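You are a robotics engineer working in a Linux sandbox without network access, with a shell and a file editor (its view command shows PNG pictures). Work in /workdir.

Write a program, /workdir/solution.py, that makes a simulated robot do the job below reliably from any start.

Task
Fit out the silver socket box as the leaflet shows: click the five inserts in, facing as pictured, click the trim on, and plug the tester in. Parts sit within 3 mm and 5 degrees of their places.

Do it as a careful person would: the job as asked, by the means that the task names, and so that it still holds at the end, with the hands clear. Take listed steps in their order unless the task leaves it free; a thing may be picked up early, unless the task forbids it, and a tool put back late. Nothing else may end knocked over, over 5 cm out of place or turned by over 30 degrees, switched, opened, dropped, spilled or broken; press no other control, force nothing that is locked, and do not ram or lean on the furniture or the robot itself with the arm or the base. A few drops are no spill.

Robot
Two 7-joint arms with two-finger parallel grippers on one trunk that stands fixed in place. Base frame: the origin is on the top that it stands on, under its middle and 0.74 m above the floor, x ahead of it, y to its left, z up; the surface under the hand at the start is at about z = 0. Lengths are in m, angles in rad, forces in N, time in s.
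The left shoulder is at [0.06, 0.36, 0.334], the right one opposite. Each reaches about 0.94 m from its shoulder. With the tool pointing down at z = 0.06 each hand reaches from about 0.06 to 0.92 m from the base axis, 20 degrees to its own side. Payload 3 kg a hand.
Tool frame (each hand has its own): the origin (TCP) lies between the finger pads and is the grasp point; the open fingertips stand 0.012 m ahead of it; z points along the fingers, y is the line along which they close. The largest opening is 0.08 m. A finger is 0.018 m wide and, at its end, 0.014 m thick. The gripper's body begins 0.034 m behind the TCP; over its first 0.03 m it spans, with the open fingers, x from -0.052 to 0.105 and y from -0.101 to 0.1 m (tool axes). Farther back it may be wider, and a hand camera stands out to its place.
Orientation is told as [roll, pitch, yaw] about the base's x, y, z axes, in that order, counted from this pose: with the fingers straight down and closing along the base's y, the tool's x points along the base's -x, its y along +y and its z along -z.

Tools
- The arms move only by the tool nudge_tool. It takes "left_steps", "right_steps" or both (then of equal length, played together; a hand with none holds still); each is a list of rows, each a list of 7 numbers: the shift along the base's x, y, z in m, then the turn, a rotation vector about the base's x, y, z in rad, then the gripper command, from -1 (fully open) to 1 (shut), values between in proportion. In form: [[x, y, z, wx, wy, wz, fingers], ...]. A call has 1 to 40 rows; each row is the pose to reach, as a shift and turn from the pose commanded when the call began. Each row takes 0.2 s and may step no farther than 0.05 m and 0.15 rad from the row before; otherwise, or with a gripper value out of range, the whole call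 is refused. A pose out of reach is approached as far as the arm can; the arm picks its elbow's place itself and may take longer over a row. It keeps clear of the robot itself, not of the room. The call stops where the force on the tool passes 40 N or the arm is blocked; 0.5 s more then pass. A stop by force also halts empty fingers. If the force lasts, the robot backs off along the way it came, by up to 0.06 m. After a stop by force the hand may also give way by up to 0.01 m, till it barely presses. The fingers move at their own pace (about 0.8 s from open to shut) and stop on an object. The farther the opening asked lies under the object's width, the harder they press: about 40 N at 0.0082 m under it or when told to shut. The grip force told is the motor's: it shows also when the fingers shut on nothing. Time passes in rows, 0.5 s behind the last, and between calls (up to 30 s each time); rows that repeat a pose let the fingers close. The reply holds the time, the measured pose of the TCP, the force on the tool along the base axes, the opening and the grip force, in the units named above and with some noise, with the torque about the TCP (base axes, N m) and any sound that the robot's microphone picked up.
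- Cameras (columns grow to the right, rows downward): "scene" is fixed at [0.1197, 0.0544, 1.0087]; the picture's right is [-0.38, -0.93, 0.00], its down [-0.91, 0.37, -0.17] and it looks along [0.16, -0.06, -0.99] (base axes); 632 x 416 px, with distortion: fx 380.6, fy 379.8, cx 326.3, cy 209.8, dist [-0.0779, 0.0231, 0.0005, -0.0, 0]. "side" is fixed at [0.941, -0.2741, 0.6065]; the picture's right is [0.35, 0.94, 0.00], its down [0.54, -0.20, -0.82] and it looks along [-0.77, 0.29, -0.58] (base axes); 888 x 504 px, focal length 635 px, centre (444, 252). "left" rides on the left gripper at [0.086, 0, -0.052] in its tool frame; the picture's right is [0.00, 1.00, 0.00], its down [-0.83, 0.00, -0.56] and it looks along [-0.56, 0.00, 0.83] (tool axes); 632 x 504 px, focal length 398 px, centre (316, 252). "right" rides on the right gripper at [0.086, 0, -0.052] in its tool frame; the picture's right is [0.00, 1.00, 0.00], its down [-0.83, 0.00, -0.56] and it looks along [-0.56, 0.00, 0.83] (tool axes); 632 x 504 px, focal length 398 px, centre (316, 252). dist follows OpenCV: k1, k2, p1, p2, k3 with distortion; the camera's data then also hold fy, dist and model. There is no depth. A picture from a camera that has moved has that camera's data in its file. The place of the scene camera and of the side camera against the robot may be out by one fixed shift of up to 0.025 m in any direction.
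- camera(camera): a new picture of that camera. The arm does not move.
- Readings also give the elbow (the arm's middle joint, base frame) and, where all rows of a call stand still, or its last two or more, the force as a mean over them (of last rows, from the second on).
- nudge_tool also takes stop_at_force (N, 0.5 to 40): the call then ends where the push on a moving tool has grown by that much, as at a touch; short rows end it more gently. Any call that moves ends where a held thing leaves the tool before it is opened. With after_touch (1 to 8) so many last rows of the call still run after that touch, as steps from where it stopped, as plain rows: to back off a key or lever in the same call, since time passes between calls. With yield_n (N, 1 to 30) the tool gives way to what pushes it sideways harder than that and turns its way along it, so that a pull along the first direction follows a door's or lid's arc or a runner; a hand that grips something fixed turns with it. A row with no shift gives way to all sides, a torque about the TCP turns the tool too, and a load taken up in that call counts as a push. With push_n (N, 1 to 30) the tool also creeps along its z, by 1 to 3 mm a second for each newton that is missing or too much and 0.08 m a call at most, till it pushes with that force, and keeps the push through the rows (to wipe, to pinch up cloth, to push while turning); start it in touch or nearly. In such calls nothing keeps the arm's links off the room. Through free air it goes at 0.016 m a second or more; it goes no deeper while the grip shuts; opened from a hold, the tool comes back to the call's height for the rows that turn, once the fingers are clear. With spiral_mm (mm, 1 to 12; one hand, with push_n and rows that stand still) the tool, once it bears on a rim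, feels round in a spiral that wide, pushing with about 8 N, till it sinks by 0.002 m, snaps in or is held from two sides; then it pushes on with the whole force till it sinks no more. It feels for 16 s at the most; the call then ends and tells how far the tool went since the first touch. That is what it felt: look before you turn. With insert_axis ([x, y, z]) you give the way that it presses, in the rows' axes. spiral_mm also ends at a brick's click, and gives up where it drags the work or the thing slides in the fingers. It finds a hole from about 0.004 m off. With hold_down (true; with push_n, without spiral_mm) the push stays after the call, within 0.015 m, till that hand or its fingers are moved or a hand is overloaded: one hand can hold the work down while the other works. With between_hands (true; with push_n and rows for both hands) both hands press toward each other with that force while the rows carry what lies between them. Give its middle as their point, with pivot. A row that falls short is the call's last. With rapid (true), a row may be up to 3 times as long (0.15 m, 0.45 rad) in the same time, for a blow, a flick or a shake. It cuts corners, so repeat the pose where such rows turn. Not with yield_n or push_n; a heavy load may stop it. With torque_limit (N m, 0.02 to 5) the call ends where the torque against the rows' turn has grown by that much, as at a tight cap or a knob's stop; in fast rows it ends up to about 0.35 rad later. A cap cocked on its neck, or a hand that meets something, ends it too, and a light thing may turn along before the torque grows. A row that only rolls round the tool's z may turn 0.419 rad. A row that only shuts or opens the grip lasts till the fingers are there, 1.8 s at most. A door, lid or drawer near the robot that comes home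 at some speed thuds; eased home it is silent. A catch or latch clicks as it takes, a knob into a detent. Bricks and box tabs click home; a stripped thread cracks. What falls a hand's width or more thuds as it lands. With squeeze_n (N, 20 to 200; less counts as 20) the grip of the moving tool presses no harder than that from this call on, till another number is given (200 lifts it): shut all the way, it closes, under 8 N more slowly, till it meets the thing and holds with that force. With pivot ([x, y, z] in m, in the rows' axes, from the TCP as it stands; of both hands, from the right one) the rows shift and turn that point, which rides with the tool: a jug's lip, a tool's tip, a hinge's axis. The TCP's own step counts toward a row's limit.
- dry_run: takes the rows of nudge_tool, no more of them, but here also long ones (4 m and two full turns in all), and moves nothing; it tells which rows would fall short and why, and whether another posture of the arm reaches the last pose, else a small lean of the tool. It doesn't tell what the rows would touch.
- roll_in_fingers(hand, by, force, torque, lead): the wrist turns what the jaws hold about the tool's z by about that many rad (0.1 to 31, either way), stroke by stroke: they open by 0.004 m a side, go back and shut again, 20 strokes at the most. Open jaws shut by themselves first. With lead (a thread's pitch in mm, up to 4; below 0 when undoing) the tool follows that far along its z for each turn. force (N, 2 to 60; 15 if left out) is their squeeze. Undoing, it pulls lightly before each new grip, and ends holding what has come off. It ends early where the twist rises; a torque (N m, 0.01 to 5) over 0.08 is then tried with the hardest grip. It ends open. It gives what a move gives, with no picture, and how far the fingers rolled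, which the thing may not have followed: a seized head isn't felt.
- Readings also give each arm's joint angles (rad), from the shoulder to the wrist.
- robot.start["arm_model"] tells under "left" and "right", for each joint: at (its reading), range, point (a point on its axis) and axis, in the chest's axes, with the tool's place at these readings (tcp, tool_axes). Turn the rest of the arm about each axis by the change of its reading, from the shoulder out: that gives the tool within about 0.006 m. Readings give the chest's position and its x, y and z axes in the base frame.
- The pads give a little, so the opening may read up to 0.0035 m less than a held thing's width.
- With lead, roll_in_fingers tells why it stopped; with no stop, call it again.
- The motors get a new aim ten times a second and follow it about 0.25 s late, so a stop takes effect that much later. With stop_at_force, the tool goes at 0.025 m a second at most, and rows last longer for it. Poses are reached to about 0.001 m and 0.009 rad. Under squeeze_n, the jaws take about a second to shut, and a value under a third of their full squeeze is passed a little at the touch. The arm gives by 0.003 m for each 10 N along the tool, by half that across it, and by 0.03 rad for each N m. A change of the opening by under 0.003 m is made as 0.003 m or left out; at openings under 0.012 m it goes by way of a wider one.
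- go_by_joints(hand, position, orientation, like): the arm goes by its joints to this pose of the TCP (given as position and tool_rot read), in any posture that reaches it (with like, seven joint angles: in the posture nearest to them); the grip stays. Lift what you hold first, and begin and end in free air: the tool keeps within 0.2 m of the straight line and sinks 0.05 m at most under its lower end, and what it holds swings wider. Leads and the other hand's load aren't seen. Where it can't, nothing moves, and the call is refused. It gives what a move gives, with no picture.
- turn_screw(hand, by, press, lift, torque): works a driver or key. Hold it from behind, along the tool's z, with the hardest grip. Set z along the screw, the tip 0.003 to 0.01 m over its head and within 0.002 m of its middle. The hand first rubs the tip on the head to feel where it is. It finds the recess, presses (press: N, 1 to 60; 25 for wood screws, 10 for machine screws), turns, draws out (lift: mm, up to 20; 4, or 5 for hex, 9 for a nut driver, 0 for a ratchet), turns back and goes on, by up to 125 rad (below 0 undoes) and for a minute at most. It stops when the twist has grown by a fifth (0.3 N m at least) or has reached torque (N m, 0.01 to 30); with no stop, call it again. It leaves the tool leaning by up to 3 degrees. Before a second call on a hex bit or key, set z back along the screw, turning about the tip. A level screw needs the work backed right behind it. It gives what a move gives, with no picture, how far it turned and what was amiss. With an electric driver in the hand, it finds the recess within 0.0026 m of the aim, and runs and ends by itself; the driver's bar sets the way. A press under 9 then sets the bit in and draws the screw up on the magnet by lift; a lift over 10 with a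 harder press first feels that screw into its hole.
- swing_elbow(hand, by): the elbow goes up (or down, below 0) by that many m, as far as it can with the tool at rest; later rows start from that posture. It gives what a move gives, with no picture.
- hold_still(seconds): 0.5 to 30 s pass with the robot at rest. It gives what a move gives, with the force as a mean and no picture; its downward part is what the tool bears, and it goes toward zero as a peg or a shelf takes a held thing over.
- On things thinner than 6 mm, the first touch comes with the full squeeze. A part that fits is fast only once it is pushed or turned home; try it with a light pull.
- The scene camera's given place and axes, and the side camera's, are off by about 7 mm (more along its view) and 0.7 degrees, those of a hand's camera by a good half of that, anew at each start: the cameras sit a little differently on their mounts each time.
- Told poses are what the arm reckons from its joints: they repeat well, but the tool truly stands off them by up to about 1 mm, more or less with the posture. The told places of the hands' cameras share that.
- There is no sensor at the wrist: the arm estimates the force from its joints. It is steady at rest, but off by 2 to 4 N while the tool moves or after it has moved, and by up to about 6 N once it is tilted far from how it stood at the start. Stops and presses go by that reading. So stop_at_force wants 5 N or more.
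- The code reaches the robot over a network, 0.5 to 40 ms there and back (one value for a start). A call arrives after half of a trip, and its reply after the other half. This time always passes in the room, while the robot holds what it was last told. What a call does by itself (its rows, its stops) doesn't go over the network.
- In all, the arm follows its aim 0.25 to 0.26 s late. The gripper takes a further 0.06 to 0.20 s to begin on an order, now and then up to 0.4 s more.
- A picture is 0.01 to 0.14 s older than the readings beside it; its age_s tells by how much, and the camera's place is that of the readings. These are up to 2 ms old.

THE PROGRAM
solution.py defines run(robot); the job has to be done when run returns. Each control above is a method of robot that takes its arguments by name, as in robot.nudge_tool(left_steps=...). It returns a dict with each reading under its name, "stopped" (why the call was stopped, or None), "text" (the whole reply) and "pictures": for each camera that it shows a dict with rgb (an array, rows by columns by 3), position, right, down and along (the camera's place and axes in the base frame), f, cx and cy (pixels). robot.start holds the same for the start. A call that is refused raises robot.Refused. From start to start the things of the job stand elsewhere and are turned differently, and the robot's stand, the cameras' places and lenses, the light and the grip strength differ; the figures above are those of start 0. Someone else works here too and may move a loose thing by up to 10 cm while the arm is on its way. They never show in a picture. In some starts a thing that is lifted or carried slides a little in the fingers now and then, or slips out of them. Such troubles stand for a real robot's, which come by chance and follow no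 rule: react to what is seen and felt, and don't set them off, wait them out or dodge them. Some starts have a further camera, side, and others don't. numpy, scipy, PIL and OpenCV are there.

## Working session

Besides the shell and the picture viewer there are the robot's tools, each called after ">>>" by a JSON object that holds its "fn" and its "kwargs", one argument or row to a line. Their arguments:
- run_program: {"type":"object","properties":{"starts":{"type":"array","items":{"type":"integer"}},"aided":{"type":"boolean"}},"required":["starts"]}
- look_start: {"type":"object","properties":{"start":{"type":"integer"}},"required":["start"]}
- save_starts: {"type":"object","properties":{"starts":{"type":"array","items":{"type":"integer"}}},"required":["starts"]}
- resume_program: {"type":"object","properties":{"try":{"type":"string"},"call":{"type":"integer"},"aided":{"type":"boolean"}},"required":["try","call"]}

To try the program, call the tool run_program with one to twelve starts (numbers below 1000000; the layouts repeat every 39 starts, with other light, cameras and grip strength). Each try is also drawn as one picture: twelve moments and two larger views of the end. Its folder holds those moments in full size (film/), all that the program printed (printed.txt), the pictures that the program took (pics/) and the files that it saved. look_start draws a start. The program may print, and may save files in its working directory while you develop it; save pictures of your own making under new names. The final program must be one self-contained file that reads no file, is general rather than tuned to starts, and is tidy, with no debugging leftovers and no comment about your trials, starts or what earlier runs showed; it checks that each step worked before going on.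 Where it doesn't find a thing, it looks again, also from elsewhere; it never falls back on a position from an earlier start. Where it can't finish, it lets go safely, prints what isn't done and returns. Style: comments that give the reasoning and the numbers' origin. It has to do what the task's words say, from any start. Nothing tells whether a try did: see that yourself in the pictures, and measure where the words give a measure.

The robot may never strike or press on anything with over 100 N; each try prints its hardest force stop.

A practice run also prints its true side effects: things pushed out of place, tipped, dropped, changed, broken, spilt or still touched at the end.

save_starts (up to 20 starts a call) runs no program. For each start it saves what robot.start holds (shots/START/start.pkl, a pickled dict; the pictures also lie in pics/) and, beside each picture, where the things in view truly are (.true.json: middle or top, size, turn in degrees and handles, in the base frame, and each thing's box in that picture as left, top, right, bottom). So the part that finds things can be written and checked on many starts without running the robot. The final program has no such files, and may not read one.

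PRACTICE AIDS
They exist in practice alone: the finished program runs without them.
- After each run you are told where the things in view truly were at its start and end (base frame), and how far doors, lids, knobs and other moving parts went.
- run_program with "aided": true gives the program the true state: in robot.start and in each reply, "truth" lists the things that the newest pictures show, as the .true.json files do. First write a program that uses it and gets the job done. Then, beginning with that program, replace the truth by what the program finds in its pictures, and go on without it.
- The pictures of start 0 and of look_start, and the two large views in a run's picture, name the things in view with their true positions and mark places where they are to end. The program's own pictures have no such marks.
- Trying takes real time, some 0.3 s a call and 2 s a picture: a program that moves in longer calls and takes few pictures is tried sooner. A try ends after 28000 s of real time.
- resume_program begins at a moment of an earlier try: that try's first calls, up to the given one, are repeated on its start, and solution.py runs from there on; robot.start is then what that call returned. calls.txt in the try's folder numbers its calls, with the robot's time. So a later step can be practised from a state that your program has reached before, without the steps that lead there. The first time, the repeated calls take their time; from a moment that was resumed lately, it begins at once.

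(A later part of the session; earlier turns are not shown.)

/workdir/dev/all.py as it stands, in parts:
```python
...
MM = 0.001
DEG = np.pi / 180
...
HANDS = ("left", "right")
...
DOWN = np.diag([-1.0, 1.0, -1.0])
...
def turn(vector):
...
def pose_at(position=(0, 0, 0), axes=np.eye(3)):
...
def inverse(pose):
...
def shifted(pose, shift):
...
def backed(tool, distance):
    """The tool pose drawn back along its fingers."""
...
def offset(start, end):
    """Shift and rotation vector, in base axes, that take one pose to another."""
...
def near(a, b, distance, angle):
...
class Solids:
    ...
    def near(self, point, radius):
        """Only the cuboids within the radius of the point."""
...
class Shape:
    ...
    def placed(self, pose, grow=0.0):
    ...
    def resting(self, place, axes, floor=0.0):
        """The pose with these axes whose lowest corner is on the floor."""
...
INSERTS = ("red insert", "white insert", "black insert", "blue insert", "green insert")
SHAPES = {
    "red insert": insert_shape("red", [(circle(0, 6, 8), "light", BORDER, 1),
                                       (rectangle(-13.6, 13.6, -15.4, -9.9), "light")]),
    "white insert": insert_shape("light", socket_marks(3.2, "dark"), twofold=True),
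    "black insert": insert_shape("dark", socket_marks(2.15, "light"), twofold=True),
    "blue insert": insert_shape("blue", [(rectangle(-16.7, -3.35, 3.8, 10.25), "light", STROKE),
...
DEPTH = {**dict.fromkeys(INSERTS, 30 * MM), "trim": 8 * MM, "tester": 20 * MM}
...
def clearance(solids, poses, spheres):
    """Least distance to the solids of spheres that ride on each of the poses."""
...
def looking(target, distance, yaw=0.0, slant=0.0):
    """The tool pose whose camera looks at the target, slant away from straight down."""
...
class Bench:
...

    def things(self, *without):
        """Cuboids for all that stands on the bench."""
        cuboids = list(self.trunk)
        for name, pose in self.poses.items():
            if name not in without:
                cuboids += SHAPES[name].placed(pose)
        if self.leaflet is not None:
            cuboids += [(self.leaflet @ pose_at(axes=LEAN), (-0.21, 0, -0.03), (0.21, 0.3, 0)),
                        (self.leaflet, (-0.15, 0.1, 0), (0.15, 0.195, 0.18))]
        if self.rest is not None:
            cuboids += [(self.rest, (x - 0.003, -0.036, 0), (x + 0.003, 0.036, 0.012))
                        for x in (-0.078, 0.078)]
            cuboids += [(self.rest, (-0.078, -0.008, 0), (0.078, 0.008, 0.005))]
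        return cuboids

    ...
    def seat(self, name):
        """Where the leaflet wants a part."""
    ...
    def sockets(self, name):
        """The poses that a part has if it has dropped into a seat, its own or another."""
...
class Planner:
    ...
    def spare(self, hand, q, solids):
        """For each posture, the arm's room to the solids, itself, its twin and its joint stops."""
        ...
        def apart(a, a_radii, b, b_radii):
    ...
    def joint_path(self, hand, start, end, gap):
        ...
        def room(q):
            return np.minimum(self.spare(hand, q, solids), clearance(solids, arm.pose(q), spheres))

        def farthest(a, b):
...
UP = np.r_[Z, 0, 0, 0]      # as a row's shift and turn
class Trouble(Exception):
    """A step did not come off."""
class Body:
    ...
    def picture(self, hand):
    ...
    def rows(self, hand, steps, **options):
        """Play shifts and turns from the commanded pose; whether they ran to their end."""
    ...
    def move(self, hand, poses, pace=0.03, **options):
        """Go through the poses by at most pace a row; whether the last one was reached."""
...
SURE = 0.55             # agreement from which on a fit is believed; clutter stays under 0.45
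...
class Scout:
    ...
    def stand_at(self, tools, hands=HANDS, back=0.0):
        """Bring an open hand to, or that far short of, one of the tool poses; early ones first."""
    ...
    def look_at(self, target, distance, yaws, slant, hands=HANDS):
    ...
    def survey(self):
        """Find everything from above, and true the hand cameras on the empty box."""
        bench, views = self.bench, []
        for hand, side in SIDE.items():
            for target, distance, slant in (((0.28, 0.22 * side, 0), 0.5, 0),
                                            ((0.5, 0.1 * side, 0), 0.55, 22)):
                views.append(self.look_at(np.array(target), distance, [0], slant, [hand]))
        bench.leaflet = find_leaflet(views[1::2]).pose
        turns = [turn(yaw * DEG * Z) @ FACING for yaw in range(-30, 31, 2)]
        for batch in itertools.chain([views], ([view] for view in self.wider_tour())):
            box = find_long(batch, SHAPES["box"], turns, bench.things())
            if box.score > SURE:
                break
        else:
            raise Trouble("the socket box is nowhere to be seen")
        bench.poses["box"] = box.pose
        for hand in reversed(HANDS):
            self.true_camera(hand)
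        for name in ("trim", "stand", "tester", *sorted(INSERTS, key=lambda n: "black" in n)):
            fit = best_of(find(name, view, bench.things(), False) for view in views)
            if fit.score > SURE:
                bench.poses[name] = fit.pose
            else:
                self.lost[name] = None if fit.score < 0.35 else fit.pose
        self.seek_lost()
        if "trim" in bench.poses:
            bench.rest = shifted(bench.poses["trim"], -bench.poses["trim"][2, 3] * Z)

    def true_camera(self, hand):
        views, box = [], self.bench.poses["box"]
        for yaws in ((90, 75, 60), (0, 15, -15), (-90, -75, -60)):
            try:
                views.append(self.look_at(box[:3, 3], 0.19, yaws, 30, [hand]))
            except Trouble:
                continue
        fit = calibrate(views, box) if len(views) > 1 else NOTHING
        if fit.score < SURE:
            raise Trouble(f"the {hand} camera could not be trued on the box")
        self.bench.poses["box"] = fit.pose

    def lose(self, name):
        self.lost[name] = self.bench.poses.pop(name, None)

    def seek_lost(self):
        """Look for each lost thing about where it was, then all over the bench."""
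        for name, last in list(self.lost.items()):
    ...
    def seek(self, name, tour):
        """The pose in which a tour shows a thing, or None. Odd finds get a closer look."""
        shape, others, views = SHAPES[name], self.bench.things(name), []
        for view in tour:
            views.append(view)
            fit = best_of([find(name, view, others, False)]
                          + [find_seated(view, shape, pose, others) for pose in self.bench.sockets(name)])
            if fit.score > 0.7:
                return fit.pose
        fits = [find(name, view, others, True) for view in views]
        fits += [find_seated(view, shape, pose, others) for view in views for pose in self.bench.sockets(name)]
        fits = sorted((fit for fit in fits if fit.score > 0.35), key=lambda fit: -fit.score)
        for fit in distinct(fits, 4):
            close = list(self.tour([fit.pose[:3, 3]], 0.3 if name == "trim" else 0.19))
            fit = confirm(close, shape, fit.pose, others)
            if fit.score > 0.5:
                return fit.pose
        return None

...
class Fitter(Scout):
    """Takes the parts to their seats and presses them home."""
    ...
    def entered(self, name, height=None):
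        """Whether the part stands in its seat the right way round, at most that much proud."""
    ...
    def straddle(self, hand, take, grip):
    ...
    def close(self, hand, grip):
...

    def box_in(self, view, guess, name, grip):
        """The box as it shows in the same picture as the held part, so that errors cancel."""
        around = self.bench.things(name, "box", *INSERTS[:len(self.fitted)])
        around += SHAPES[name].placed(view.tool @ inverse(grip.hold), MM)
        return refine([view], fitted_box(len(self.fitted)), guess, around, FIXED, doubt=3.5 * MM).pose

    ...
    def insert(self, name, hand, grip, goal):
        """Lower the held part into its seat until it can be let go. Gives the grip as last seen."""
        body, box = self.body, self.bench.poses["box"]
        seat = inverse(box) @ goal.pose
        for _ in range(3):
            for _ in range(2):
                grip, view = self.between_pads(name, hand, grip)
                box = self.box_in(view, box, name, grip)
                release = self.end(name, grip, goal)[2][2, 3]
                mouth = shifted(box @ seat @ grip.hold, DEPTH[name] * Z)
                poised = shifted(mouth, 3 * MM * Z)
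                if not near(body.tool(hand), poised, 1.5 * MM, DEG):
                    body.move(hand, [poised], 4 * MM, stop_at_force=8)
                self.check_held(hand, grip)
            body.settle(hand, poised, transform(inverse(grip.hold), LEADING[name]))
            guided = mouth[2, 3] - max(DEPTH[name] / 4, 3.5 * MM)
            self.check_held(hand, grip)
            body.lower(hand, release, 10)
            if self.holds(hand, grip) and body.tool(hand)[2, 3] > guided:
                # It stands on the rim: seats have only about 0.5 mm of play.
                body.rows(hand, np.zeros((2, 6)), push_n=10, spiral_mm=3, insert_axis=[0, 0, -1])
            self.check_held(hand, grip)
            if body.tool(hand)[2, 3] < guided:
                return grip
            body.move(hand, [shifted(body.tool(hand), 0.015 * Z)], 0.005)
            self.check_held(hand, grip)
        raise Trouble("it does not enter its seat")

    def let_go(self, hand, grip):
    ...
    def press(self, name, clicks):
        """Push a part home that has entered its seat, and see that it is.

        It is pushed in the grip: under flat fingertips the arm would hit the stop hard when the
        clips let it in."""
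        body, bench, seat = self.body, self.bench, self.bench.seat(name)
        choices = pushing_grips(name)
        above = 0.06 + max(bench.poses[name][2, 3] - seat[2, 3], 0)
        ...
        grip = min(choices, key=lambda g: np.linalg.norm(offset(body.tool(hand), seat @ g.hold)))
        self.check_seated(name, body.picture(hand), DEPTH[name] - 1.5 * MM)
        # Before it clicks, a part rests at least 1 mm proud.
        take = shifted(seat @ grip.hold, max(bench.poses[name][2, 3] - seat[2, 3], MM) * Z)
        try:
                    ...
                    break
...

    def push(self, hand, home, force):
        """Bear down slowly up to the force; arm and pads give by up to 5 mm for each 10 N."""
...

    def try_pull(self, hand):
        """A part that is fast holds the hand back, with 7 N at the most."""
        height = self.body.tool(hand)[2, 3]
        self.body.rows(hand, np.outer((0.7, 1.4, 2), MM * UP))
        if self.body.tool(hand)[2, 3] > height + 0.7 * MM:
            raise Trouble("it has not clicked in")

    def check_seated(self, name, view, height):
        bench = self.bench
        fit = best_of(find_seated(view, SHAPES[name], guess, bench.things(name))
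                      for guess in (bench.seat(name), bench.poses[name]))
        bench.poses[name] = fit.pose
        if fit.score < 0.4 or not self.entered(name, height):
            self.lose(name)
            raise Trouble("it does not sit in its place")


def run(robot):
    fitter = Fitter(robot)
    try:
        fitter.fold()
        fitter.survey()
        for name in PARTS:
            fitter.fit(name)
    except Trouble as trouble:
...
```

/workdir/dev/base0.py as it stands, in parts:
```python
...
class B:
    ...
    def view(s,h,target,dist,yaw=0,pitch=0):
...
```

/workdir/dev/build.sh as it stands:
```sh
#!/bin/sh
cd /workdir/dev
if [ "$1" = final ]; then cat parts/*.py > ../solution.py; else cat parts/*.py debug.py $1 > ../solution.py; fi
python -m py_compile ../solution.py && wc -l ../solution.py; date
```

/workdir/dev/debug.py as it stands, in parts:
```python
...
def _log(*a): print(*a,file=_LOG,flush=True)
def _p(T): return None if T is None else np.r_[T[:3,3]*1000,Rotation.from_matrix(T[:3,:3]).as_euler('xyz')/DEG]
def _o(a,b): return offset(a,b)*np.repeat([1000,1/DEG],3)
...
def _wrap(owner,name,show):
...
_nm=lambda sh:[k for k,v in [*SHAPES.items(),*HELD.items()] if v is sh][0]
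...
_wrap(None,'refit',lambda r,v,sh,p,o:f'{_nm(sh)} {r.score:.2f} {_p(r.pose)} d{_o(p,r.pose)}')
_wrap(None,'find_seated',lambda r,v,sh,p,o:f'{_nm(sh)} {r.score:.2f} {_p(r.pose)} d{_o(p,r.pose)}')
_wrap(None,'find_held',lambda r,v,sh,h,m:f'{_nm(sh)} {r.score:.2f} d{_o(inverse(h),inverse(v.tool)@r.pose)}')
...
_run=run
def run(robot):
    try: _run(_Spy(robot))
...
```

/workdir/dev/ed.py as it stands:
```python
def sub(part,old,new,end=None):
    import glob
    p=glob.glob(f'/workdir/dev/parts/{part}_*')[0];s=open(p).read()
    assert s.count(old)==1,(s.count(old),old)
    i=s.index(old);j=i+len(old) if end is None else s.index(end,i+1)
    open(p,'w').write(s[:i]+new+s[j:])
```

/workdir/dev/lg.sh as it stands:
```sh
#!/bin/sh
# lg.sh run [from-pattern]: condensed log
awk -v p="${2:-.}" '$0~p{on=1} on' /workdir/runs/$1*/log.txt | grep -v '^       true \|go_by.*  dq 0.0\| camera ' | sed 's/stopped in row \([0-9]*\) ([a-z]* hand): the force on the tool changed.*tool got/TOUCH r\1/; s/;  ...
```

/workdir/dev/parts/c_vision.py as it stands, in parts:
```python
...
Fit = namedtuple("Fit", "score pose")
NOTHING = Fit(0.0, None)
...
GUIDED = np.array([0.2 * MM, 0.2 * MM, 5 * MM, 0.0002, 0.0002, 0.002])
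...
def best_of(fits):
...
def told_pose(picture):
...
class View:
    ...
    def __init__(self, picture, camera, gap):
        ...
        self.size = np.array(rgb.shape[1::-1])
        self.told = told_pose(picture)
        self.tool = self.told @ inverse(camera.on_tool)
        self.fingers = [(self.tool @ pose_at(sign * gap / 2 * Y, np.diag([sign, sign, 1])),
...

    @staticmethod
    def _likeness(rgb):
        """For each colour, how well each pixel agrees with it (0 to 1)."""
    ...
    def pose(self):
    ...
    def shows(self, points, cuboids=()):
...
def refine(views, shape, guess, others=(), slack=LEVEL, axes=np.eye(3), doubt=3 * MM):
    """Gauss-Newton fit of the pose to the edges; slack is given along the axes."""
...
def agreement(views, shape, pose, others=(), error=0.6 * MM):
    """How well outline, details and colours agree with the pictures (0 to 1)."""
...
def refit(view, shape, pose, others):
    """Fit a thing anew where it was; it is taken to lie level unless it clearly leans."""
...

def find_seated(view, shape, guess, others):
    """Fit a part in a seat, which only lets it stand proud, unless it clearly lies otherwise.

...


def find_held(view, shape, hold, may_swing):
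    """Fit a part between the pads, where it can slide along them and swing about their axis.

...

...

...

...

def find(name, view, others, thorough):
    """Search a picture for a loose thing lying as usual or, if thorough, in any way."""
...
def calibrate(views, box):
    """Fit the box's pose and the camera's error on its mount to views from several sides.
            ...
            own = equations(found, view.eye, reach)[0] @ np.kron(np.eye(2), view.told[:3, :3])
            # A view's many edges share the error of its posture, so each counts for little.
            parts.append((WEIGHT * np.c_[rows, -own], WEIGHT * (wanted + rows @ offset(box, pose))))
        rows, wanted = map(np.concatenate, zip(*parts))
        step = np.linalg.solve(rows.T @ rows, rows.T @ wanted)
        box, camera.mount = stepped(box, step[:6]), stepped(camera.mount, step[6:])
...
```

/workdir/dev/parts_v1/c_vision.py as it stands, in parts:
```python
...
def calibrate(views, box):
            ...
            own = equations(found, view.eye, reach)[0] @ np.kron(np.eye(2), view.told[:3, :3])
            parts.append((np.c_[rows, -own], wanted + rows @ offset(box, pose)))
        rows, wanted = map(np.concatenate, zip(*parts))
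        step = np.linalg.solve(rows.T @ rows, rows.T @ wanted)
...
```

```bash
cd /workdir/dev; cat > e1.py <<'EOF'
from ed import sub
sub('c','''            # A view's many edges share''','''            parts.append((np.c_[rows, -own], wanted + rows @ offset(box, pose)))
''','        rows, wanted = map(np.concatenate, zip(*parts))\n        step =')
sub('g','''        bench.poses["box"] = box.pose
        for hand in reversed(HANDS):
            self.true_camera(hand)
''','''        bench.place_box([box.pose])
        bench.place_box([self.true_camera(hand) for hand in reversed(HANDS)])
''')
sub('g','    def true_camera(self, hand):','''    def true_camera(self, hand):
        """Calibrate on up to four views, at least 50 degrees apart. Gives the box as they show it."""
        views, box = [], self.bench.poses["box"]
        for x in 0.04 * np.array([1, -1, -1, 1]):
            tools = [looking(box[:3, 3] + x * box[:3, 0], distance, yaw * DEG, 30 * DEG)
                     for distance in (0.19, 0.26) for yaw in range(0, 360, 20)]
            tools = [t for t in tools if all(t[:3, 1] @ view.tool[:3, 1] < 0.64 for view in views)]
            try:
                views.append(self.body.picture(self.stand_at(tools, [hand])))
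            except Trouble:
                continue
        fit = calibrate(views, box) if len(views) > 1 else NOTHING
        if fit.score < SURE:
            raise Trouble(f"the {hand} camera could not be trued on the box")
        return fit.pose

''','    def lose(')
sub('e','''    def things(self, *without):''','''    def place_box(self, poses):
        """Enter the box at the mean of the poses, flat on the bench."""
        mean = np.mean(poses, axis=0)
        heading = np.arctan2(mean[1, 0], mean[0, 0])
        self.poses["box"] = SHAPES["box"].resting(mean[:3, 3], turn(heading * Z))

    def things(self, *without):''')
# view can be registered
sub('c','''        self.told = told_pose(picture)
        self.tool =''','''        self.gap = gap
        self.place(told_pose(picture))
        self.likeness = self._likeness(cv2.GaussianBlur(self.rgb, (0, 0), 1))

    def place(self, told):
        """Set where the picture was taken, and with that the tool and the fingers that it shows."""
        self.told, self.tool = told, told @ inverse(self.camera.on_tool)
        self.fingers = [(self.tool @ pose_at(sign * self.gap / 2 * Y, np.diag([sign, sign, 1])),
                         np.multiply(low, MM), np.multiply(high, MM)) for sign in (1, -1)
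                        for low, high in (((-10.5, -1, -8), (10.5, 16, 13.5)),
                                          ((-12, 5, -45), (12, 27, -6)))]

''','    @staticmethod\n    def _likeness')
sub('c','def find_seated(','''def find_seated(view, shape, guesses, others):
    """Fit a part in a seat, which only lets it stand proud, unless it clearly lies otherwise.

    Joints and mirrorings about a seated part blur its edges, hence the larger error allowed."""
    def best(fits):
        return best_of(Fit(agreement([view], shape, pose, others, 1.2 * MM), pose) for _, pose in fits)

    guided = best(refine([view], shape, guess, others, GUIDED) for guess in guesses)
    free = best(refit(view, shape, guess, others) for guess in guesses)
    if free.score < guided.score + 0.03:
        return guided
    turned = not near(guided.pose, free.pose, 1, 45 * DEG)
    return free if turned or guided.score < min(free.score - 0.1, 0.72) else guided


''','def find_held(')
sub('g','''            fit = best_of([find(name, view, others, False)]
''','''            fit = best_of([find(name, view, others, False), find_seated(view, shape, sockets, others)])
            if fit.score > 0.7:
                return fit.pose
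            fits.append(fit)
        fits += [find(name, view, others, True) for view in views]
''','        fits = sorted((fit for fit in fits if fit.score > 0.35)')
sub('g','''        shape, others, views = SHAPES[name], self.bench.things(name), []
''','''        shape, others, sockets = SHAPES[name], self.bench.things(name), self.bench.sockets(name)
        views, fits = [], []
''')
sub('g','''    def box_in(self, view, guess, name, grip):''','''    def box_in(self, view, guess, name, pose):
        """The box as it shows in the same picture as a part in that pose, so that errors cancel."""
        around = self.bench.things(name, "box", *INSERTS[:len(self.fitted)])
        around += SHAPES[name].placed(pose, MM)
''','        return refine([view], fitted_box')
sub('g','box = self.box_in(view, box, name, grip)','box = self.box_in(view, box, name, view.tool @ inverse(grip.hold))')
sub('g','''        self.check_seated(name, body.picture(hand), DEPTH[name] - 1.5 * MM)
''','''        home = self.check_seated(name, body.picture(hand), DEPTH[name] - 1.5 * MM) @ grip.hold
        # Before it clicks, a part rests at least 1 mm proud.
        take = shifted(home, max(bench.poses[name][2, 3] - seat[2, 3], MM) * Z)
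        try:
            self.straddle(hand, take, grip)
            self.close(hand, grip)
            # Push fits take up to 25 N, and the reading may be 4 N off.
            for force in (31, 36):
                self.push(hand, home, force)
                if body.clicks > clicks:
                    break
            else:
                self.try_pull(hand)
                self.push(hand, home, force)
        except Trouble:
            self.lose(name)
            raise
        finally:
            self.let_go(hand, grip)
        # The trim shows whole only along its length.
        distance, yaws = (0.24, (90, -90, 60, -60, 30, -30)) if name == "trim" else (0.17, range(0, 360, 45))
        self.check_seated(name, self.look_at(seat[:3, 3], distance, yaws, 30), 2 * MM)
        bench.poses[name] = seat

''','    def push(')
sub('g','''    def try_pull(self, hand):''','''    def try_pull(self, hand):
        """Take the weight off the part, then pull by 2 mm: a fast part holds with up to 7 N."""
        body = self.body
        for _ in range(3):
            body.rows(hand, [body.force(hand)[2] * 0.25 * MM * UP])
        height = body.tool(hand)[2, 3]
        body.rows(hand, np.outer((0.7, 1.4, 2), MM * UP))
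        if body.tool(hand)[2, 3] > height + MM:
            raise Trouble("it has not clicked in")

    def check_seated(self, name, view, height):
        """See that a part is in its seat, at most that much proud. Gives the seat as seen."""
        bench, box = self.bench, self.bench.poses["box"]
        drift = self.box_in(view, box, name, bench.poses[name]) @ inverse(box)
        view.place(inverse(drift) @ view.told)
        fit = find_seated(view, SHAPES[name], (bench.seat(name), bench.poses[name]), bench.things(name))
        bench.poses[name] = fit.pose
        if fit.score < 0.4 or not self.entered(name, height):
            self.lose(name)
            raise Trouble("it does not sit in its place")
        return drift @ bench.seat(name)


''','def run(')
sub('e','''            return np.minimum(self.spare(hand, q, solids), clearance(solids, arm.pose(q), spheres))
''','''            # The hand stays over the bench, where things have been seen, and under the pole's top.
            tool = arm.pose(q)
            return np.min([self.spare(hand, q, solids), clearance(solids, tool, spheres),
                           tool[:, 0, 3] + 0.06, 0.68 - tool[:, 2, 3]], axis=0)
''')
s=open('debug.py').read()
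s=s.replace("""_wrap(None,'find_seated',lambda r,v,sh,p,o:f'{_nm(sh)} {r.score:.2f} {_p(r.pose)} d{_o(p,r.pose)}')""","""_wrap(None,'find_seated',lambda r,v,sh,p,o:f'{_nm(sh)} {r.score:.2f} {_p(r.pose)} d{_o(p[0],r.pose) if len(p) else 0}')""")
open('debug.py','w').write(s)
EOF
python e1.py; ./build.sh; ./lg.sh 024_start12 '== blue' | head -70; sed -n 128,140p ../runs/024_start12/calls.txt
```

```text
2029 ../solution.py
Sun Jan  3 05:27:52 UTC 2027
===== blue insert
next_move blue insert right take [ 67. 186.9 38.4 180. -35. 169.1] goal [299.5 23.3 30.6 -0. -0.3 -90.2] slack 0.018000000000000002 open 0.061 
refit tester 0.89 [156.6 191.5 17.8 90. -0. -74.6] d[ 0.8 2.2 0.1 -0. 0. 0.7] 
refit blue insert 0.88 [ 66.8 189.5 19. -0. 0. 79.5] d[ 1.5 2.3 0.1 -0. -0. 0.4] 
 #132 t248 nudge r [109.2 178.8 99.7] [ 0.1 34.9 -10.8] F [ 1.1 2.2 -1.7] gap 60.8 
 #133 t250 nudge r [ 94.8 183.5 77.7] [ 0.1 34.9 -10.8] F [ 1.5 2.7 -1.1] gap 60.8 
TROUBLE the fingers did not get round it
 #134 t253 nudge r [128.7 176.7 127.8] [ 0.1 34.8 -10.8] F [ 1. 2. -3.] gap 60.8 
 #135 t255 go_by r [179.1 93.4 238.9] [ 0.1 35.1 -10.7] F [ 0.4 1.6 -3.3] gap 60.8 dq 0.10
 #138 t259 nudge r [127.6 129.5 235.5] [ -0.2 -0.7 134.8] F [-1.9 0.1 -0.4] gap 79.7 
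find blue insert False 0.89 [ 66.9 189.8 18.8 0. 0. 79.3] 
refit blue insert 0.00 [299.5 23.3 30.6 -0. -0. -90.2] d[ 0. 0. 0. 0.3 -0. -0. ] 
find_seated blue insert 0.00 [299.5 23.3 30.6 -0. -0.3 -90.2] d[0. 0. 0. 0. 0. 0.] 
refit blue insert 0.00 [299.3 -28.7 30.9 -0. -0. -90.2] d[ 0. 0. 0. 0.3 -0. -0. ] 
find_seated blue insert 0.00 [299.3 -28.7 30.9 -0. -0.3 -90.2] d[0. 0. 0. 0. 0. 0.] 
next_move blue insert right take [ 69. 189.4 37.9 -180. -45. 169.3] goal [299.5 23.3 30.6 -0. -0.3 -90.2] slack 0.018000000000000002 open 0.061 
refit tester 0.95 [156.6 191.3 17.8 89.9 0. -74.3] d[ 0.1 -0.2 -0. 0. 0. 0.3] 
refit blue insert 0.79 [ 66.8 189.2 19. -0. 0. 79.3] d[-0.1 -0.6 0.2 -0. -0. 0.1] 
 #143 t266 nudge r [121.5 179.3 90.6] [ -0.1 45.1 -10.8] F [ 1.4 0.4 -0.4] gap 60.8 
 #144 t268 nudge r [ 92.7 184. 62.8] [ -0.1 45.1 -10.8] F [ 0.9 0.5 -1.3] gap 60.8 
 #145 t270 nudge r [ 88.8 185.6 59.2] [ -0.1 45.1 -10.8] F [ 0.8 1. -1.8] gap 60.8 
TROUBLE the fingers did not get round it
 #146 t273 nudge r [130.7 177.4 101. ] [ -0.1 45.1 -10.8] F [-0.7 0.7 -1.3] gap 60.8 
 #147 t277 nudge r [144.2 174.7 115.3] [ -0.1 45.1 -10.7] F [ 0. 2. -1.8] gap 60.8 
 #148 t282 nudge r [158. 172.1 129.5] [ -0.1 45.1 -10.8] F [-0.6 2.8 -2.7] gap 60.8 
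 #149 t286 nudge r [171.9 170.1 143.5] [ -0.1 45.1 -10.8] F [ 0.9 2.3 -1.8] gap 60.8 
TROUBLE the right arm found no way
find blue insert False 0.90 [ 65.3 188.7 18.9 0. -0. 79.4] 
refit blue insert 0.00 [299.5 23.3 30.6 -0. -0. -90.2] d[ 0. 0. 0. 0.3 -0. -0. ] 
find_seated blue insert 0.00 [299.5 23.3 30.6 -0. -0.3 -90.2] d[0. 0. 0. 0. 0. 0.] 
refit blue insert 0.00 [299.3 -28.7 30.9 -0. -0. -90.2] d[ 0. 0. 0. 0.3 -0. -0. ] 
find_seated blue insert 0.00 [299.3 -28.7 30.9 -0. -0.3 -90.2] d[0. 0. 0. 0. 0. 0.] 
next_move blue insert right take [ 77.4 186.5 38.6 180. -25. 169.4] goal [299.5 23.3 30.6 -0. -0.3 -90.2] slack 0.018000000000000002 open 0.061 (1.1s)
 #157 t302 nudge r [108.3 180.9 106.4] [ 0.1 24.9 -10.3] F [ 1.5 1.2 -1.3] gap 79.7 
refit tester 0.84 [156.6 191.3 17.8 90. -0. -75.6] d[-0. -0.1 0. -0. -0. -1.3] 
refit blue insert 0.89 [ 66.7 189.3 19. -0. 0. 79.3] d[ 1.4 0.6 0.1 -0. -0. -0.1] 
 #159 t304 nudge r [108.3 180.9 106.3] [ 0.1 24.9 -10.3] F [ 1.6 1.4 -1.3] gap 60.8 
 #160 t305 nudge r [102.8 182. 93.7] [ 0. 24.9 -10.8] F [1.8 1.3 0.4] gap 60.8 
TROUBLE the fingers did not get round it
 #161 t308 nudge r [127.7 177.4 148.3] [ 0. 24.9 -10.8] F [ 1.6 0.3 -1.3] gap 60.8 
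 #166 t315 nudge r [127. 129.4 234.9] [ 0. -0.6 134.9] F [ 0.5 1.6 -0.7] gap 79.7 
find blue insert False 0.90 [ 67.1 189.8 18.7 0. 0. 79.3] 
refit blue insert 0.00 [299.5 23.3 30.6 -0. -0. -90.2] d[ 0. 0. 0. 0.3 -0. -0. ] 
find_seated blue insert 0.00 [299.5 23.3 30.6 -0. -0.3 -90.2] d[0. 0. 0. 0. 0. 0.] 
refit blue insert 0.00 [299.3 -28.7 30.9 -0. -0. -90.2] d[ 0. 0. 0. 0.3 -0. -0. ] 
find_seated blue insert 0.00 [299.3 -28.7 30.9 -0. -0.3 -90.2] d[0. 0. 0. 0. 0. 0.] 
next_move blue insert left take [ 69.2 189.4 37.9 -180. -45. 169.3] goal [370. 440. 19. 0. 0. 45.] slack 0 open 0.061 (3.1s)
refit tester 0.00 [156.6 191.3 17.8 90. -0. -75.6] d[ 0. 0. -0. 0. -0. -0.] 
find tester False 0.64 [156.4 114. 17.8 90. 0. -72.9] 
refit blue insert 0.82 [ 66.1 189.5 19. 0.1 0. 79.6] d[-1. -0.3 0.3 -0. 0.1 0.4] 
 #173 t329 nudge l [121.4 179.5 90.9] [ -0.1 44.9 -10.7] F [-2.1 -0.4 1.5] gap 60.8 
 #174 t331 nudge l [ 92.8 185.6 63.2] [ -0.1 44.9 -10.7] F [2.3 0.3 0. ] gap 60.8 
 #175 t332 nudge l [ 88.7 185.1 59. ] [ -0.1 45.3 -10.5] F [-1. -0.6 1. ] gap 60.8 
TROUBLE the fingers did not get round it
 #176 t335 nudge l [130.8 177.8 101.6] [ -0.1 45.2 -10.5] F [ 0.9 -0.3 -2.8] gap 60.8 
 REFUSED go_by_joints it found no way there; nothing moved [-0.167122383950627, 0.5113990340812801, 1.6383937757954212, 2.3439856356300544, -0.638754729069587, 0.93325960
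find blue insert False 0.90 [ 67.4 189.6 18.8 0. 0. 79.3] 
refit blue insert 0.00 [299.5 23.3 30.6 -0. -0. -90.2] d[ 0. 0. 0. 0.3 -0. -0. ] 
find_seated blue insert 0.00 [299.5 23.3 30.6 -0. -0.3 -90.2] d[0. 0. 0. 0. 0. 0.] 
refit blue insert 0.00 [299.3 -28.7 30.9 -0. -0. -90.2] d[ 0. 0. 0. 0.3 -0. -0. ] 
find_seated blue insert 0.00 [299.3 -28.7 30.9 -0. -0.3 -90.2] d[0. 0. 0. 0. 0. 0.] 
next_move blue insert right take [ 69.8 189.1 37.5 -180. -55. 169.3] goal [150. -20. 19. 0. 0. 90.] slack 0 open 0.061 (3.4s)
refit blue insert 0.87 [ 66.6 189.1 19. -0. 0.1 79.5] d[-0.9 -0.5 0.2 -0.1 0. 0.2] 
 #187 t354 nudge r [130.4 177.8 80.3] [ 0.1 55.2 -10.5] F [ 0.7 3.6 -2.8] gap 60.8 
 #188 t357 nudge r [ 96.9 182.8 58.6] [ 0.1 54.8 -10.4] F [ 0.3 3.8 -2.1] gap 60.8 
 #189 t359 nudge r [ 82.8 186.3 47.1] [ 0.1 54.7 -10.4] F [ 0.9 3.6 -0.9] gap 60.8 
TROUBLE the fingers did not get round it
 #190 t362 nudge r [130.9 177.9 82. ] [ 0.1 54.7 -10.4] F [ 1.5 2. -2.1] gap 60.8 
 #194 t371 nudge l [ 83. 172.2 251.3] [ -0.1 29.2 -44.9] F [-0.4 -1.4 0.3] gap 79.7 
find blue insert False 0.90 [ 65.7 188.5 18.9 -0. -0. 79.4] 
128 242.9 s go_by_joints
129 244.9 s go_by_joints
130 246.7 s go_by_joints
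131 246.8 s camera
132 248.3 s nudge_tool
133 250.0 s nudge_tool
134 253.0 s nudge_tool
135 254.8 s go_by_joints
136 256.4 s go_by_joints
137 258.1 s go_by_joints
138 259.4 s nudge_tool
139 259.5 s camera
140 263.1 s go_by_joints
```

```bash
cd /workdir/dev; cat > probe.py <<'EOF'
def _run(robot):
    f=Fitter(robot);b=f.body;h='right'
    t=b.tool(h)
    rows=[[*map(float,offset(t,backed(t,-d))),-1] for d in np.arange(.004,.08,.004)]
    r=robot.dry_run(right_steps=rows);_log({k:v for k,v in r.items() if k!='pictures'})
    r=robot.nudge_tool(right_steps=rows[:12]);_log(r['text'])
EOF
./build.sh probe.py
```

```text
2035 ../solution.py
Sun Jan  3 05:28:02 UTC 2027
```

>>> {"fn": "resume_program", "kwargs": {
  "try": "024_start12",
  "call": 132
}}

```text
start 12: the program ran to its end; ended at 252 s after 5 calls; force stops 0; side effects: none; picture: runs/027_start12/film.png
truly, at the start (base frame, m): red breaker insert middle [0.102, -0.191, 0.019], turned -33.0 degrees; white socket insert middle [0.243, 0.059, 0.019], turned 99.0 degrees; black socket insert middle [0.351, -0.188, 0.019], turned -73.0 degrees; blue charger insert middle [0.067, 0.189, 0.019], turned 79.0 degrees; green network insert middle [0.303, 0.313, 0.019], turned 168.0 degrees; black trim frame middle [0.406, 0.132, 0.016], turned -95.0 degrees; yellow socket tester middle [0.167, 0.194, 0.018], turned -74.0 degrees; socket box leaflet middle [0.579, 0.161, 0.133], turned -95.0 degrees; trim rest middle [0.406, 0.132, 0.006], turned -95.0 degrees; keypad lock leaflet middle [0.95, -0.125, 0.133], turned 90.0 degrees
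truly, at the end (base frame, m): red breaker insert middle [0.3, 0.179, 0.031], turned -90.0 degrees; white socket insert middle [0.3, 0.127, 0.031], turned 90.0 degrees; black socket insert middle [0.3, 0.075, 0.031], turned -90.0 degrees; blue charger insert middle [0.067, 0.189, 0.019], turned 79.0 degrees; green network insert middle [0.303, 0.313, 0.019], turned 168.0 degrees; black trim frame middle [0.406, 0.132, 0.016], turned -95.0 degrees; yellow socket tester middle [0.167, 0.194, 0.018], turned -74.0 degrees; trim rest middle [0.406, 0.132, 0.006], turned -95.0 degrees; tester stand middle [0.245, -0.145, 0.013], turned -90.0 degrees
```

```bash
cd /workdir/dev; cat ../runs/027*/log.txt
```

```text
  #1 dry_run right
{'stopped': None, 'text': "right hand would fall short: row 9, 10, 11, 12, 13, 14, 15, 16, 17, 18, 19 (row 9: the arm would meet the robot's body; short by 0.006 m and 0.0 rad; no clear posture reaches the last pose from here; it does with the tool turned by [0.192, 0.157, -0.105] rad about the base axes)", 'right hand would fall short': "row 9, 10, 11, 12, 13, 14, 15, 16, 17, 18, 19 (row 9: the arm would meet the robot's body; short by 0.006 m and 0.0 rad; no clear posture reaches the last pose from here; it does with the tool turned by [0.192, 0.157, -0.105] rad about the base axes)"}
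  #2 t252 nudge r [ 93.1 181.6  75.7] [  0.1  34.9 -10.8] F [ 0.4  2.1 -1.5] gap 79.7   
t: 251.8
left_position: [0.3702, 0.3601, 0.439]
left_tool_rot: [-0.002, 0.0, -0.002]
left_wrist_force: [0.5, -1.0, 0.4]
left_moment: [0.16, 0.11, -0.07]
left_finger_gap: 0.0797
left_grasp_force: 0.1
left_joint angles: [0.003, -0.799, -0.002, 2.499, -0.002, 1.442, 0.0]
left_elbow: [-0.109, 0.361, 0.6131]
right_position: [0.0931, 0.1816, 0.0757]
right_tool_rot: [0.001, 0.609, -0.189]
right_wrist_force: [0.4, 2.1, -1.5]
right_moment: [0.02, 0.15, 0.19]
right_finger_gap: 0.0797
right_grasp_force: 0.1
right_joint angles: [0.634, 0.628, 0.749, 2.218, 0.393, 0.529, 1.129]
right_elbow: [0.2161, -0.176, 0.5541]
right hand out of reach, approached as far as the arm can: row 9 (row 9: the arm would meet the robot's body; short by 0.006 m and 0.0 rad)
right joints allow a turn about the tool's z of: [0.698, 0.0]
chest position: [0.0, 0.0001, 0.3339]
chest axes: [[1.0, 0.0, 0.0], [0.0, 1.0, 0.0], [0.0, 0.0, 1.0]]
```

```bash
cd /workdir/dev; cat > probe.py <<'EOF'
def _run(robot):
    f=Fitter(robot);b=f.body;h='right';rg=np.random.default_rng(0);out=[]
    b.move(h,[shifted(b.tool(h),(.1,-.05,.05))]);t=b.tool(h)
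    for k in range(400):
        pole=k%4==0
        c=np.array([0,0,0]) if pole else np.array([.06+rg.uniform(-.06,.02),.36,0]);a=rg.uniform(-50,50) if pole else rg.uniform(-95,0)
        u=turn(a*DEG*Z)@X;z=rg.uniform(.02,.12)
        R=turn(rg.uniform(-10,55)*DEG*turn(rg.uniform(-1,1)*Z)@np.cross(Z,u))@turn(rg.uniform(-120,170)*DEG*Z)@DOWN
        P=[pose_at(c+u*r+z*Z,R) for r in np.linspace(.22,.064,40)]
        try: r=robot.dry_run(right_steps=[[*map(float,offset(t,p)),-1] for p in P])
        except robot.Refused as e: continue
        out.append((P,r['text']))
    _pk.dump(out,open('dry.pkl','wb'))
EOF
./build.sh probe.py
```

```text
2042 ../solution.py
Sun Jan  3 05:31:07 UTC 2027
```

>>> {"fn": "resume_program", "kwargs": {
  "try": "024_start12",
  "call": 132
}}

```text
start 12: the program ran to its end; ended at 266 s after 404 calls; force stops 0; side effects: none; picture: runs/028_start12/film.png
truly, at the start (base frame, m): red breaker insert middle [0.102, -0.191, 0.019], turned -33.0 degrees; white socket insert middle [0.243, 0.059, 0.019], turned 99.0 degrees; black socket insert middle [0.351, -0.188, 0.019], turned -73.0 degrees; blue charger insert middle [0.067, 0.189, 0.019], turned 79.0 degrees; green network insert middle [0.303, 0.313, 0.019], turned 168.0 degrees; black trim frame middle [0.406, 0.132, 0.016], turned -95.0 degrees; yellow socket tester middle [0.167, 0.194, 0.018], turned -74.0 degrees; socket box leaflet middle [0.579, 0.161, 0.133], turned -95.0 degrees; trim rest middle [0.406, 0.132, 0.006], turned -95.0 degrees; keypad lock leaflet middle [0.95, -0.125, 0.133], turned 90.0 degrees
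truly, at the end (base frame, m): red breaker insert middle [0.3, 0.179, 0.031], turned -90.0 degrees; white socket insert middle [0.3, 0.127, 0.031], turned 90.0 degrees; black socket insert middle [0.3, 0.075, 0.031], turned -90.0 degrees; blue charger insert middle [0.067, 0.189, 0.019], turned 79.0 degrees; green network insert middle [0.303, 0.313, 0.019], turned 168.0 degrees; black trim frame middle [0.406, 0.132, 0.016], turned -95.0 degrees; yellow socket tester middle [0.167, 0.194, 0.018], turned -74.0 degrees; trim rest middle [0.406, 0.132, 0.006], turned -95.0 degrees; tester stand middle [0.245, -0.145, 0.013], turned -90.0 degrees; socket box leaflet middle [0.579, 0.161, 0.133], turned -95.0 degrees
```

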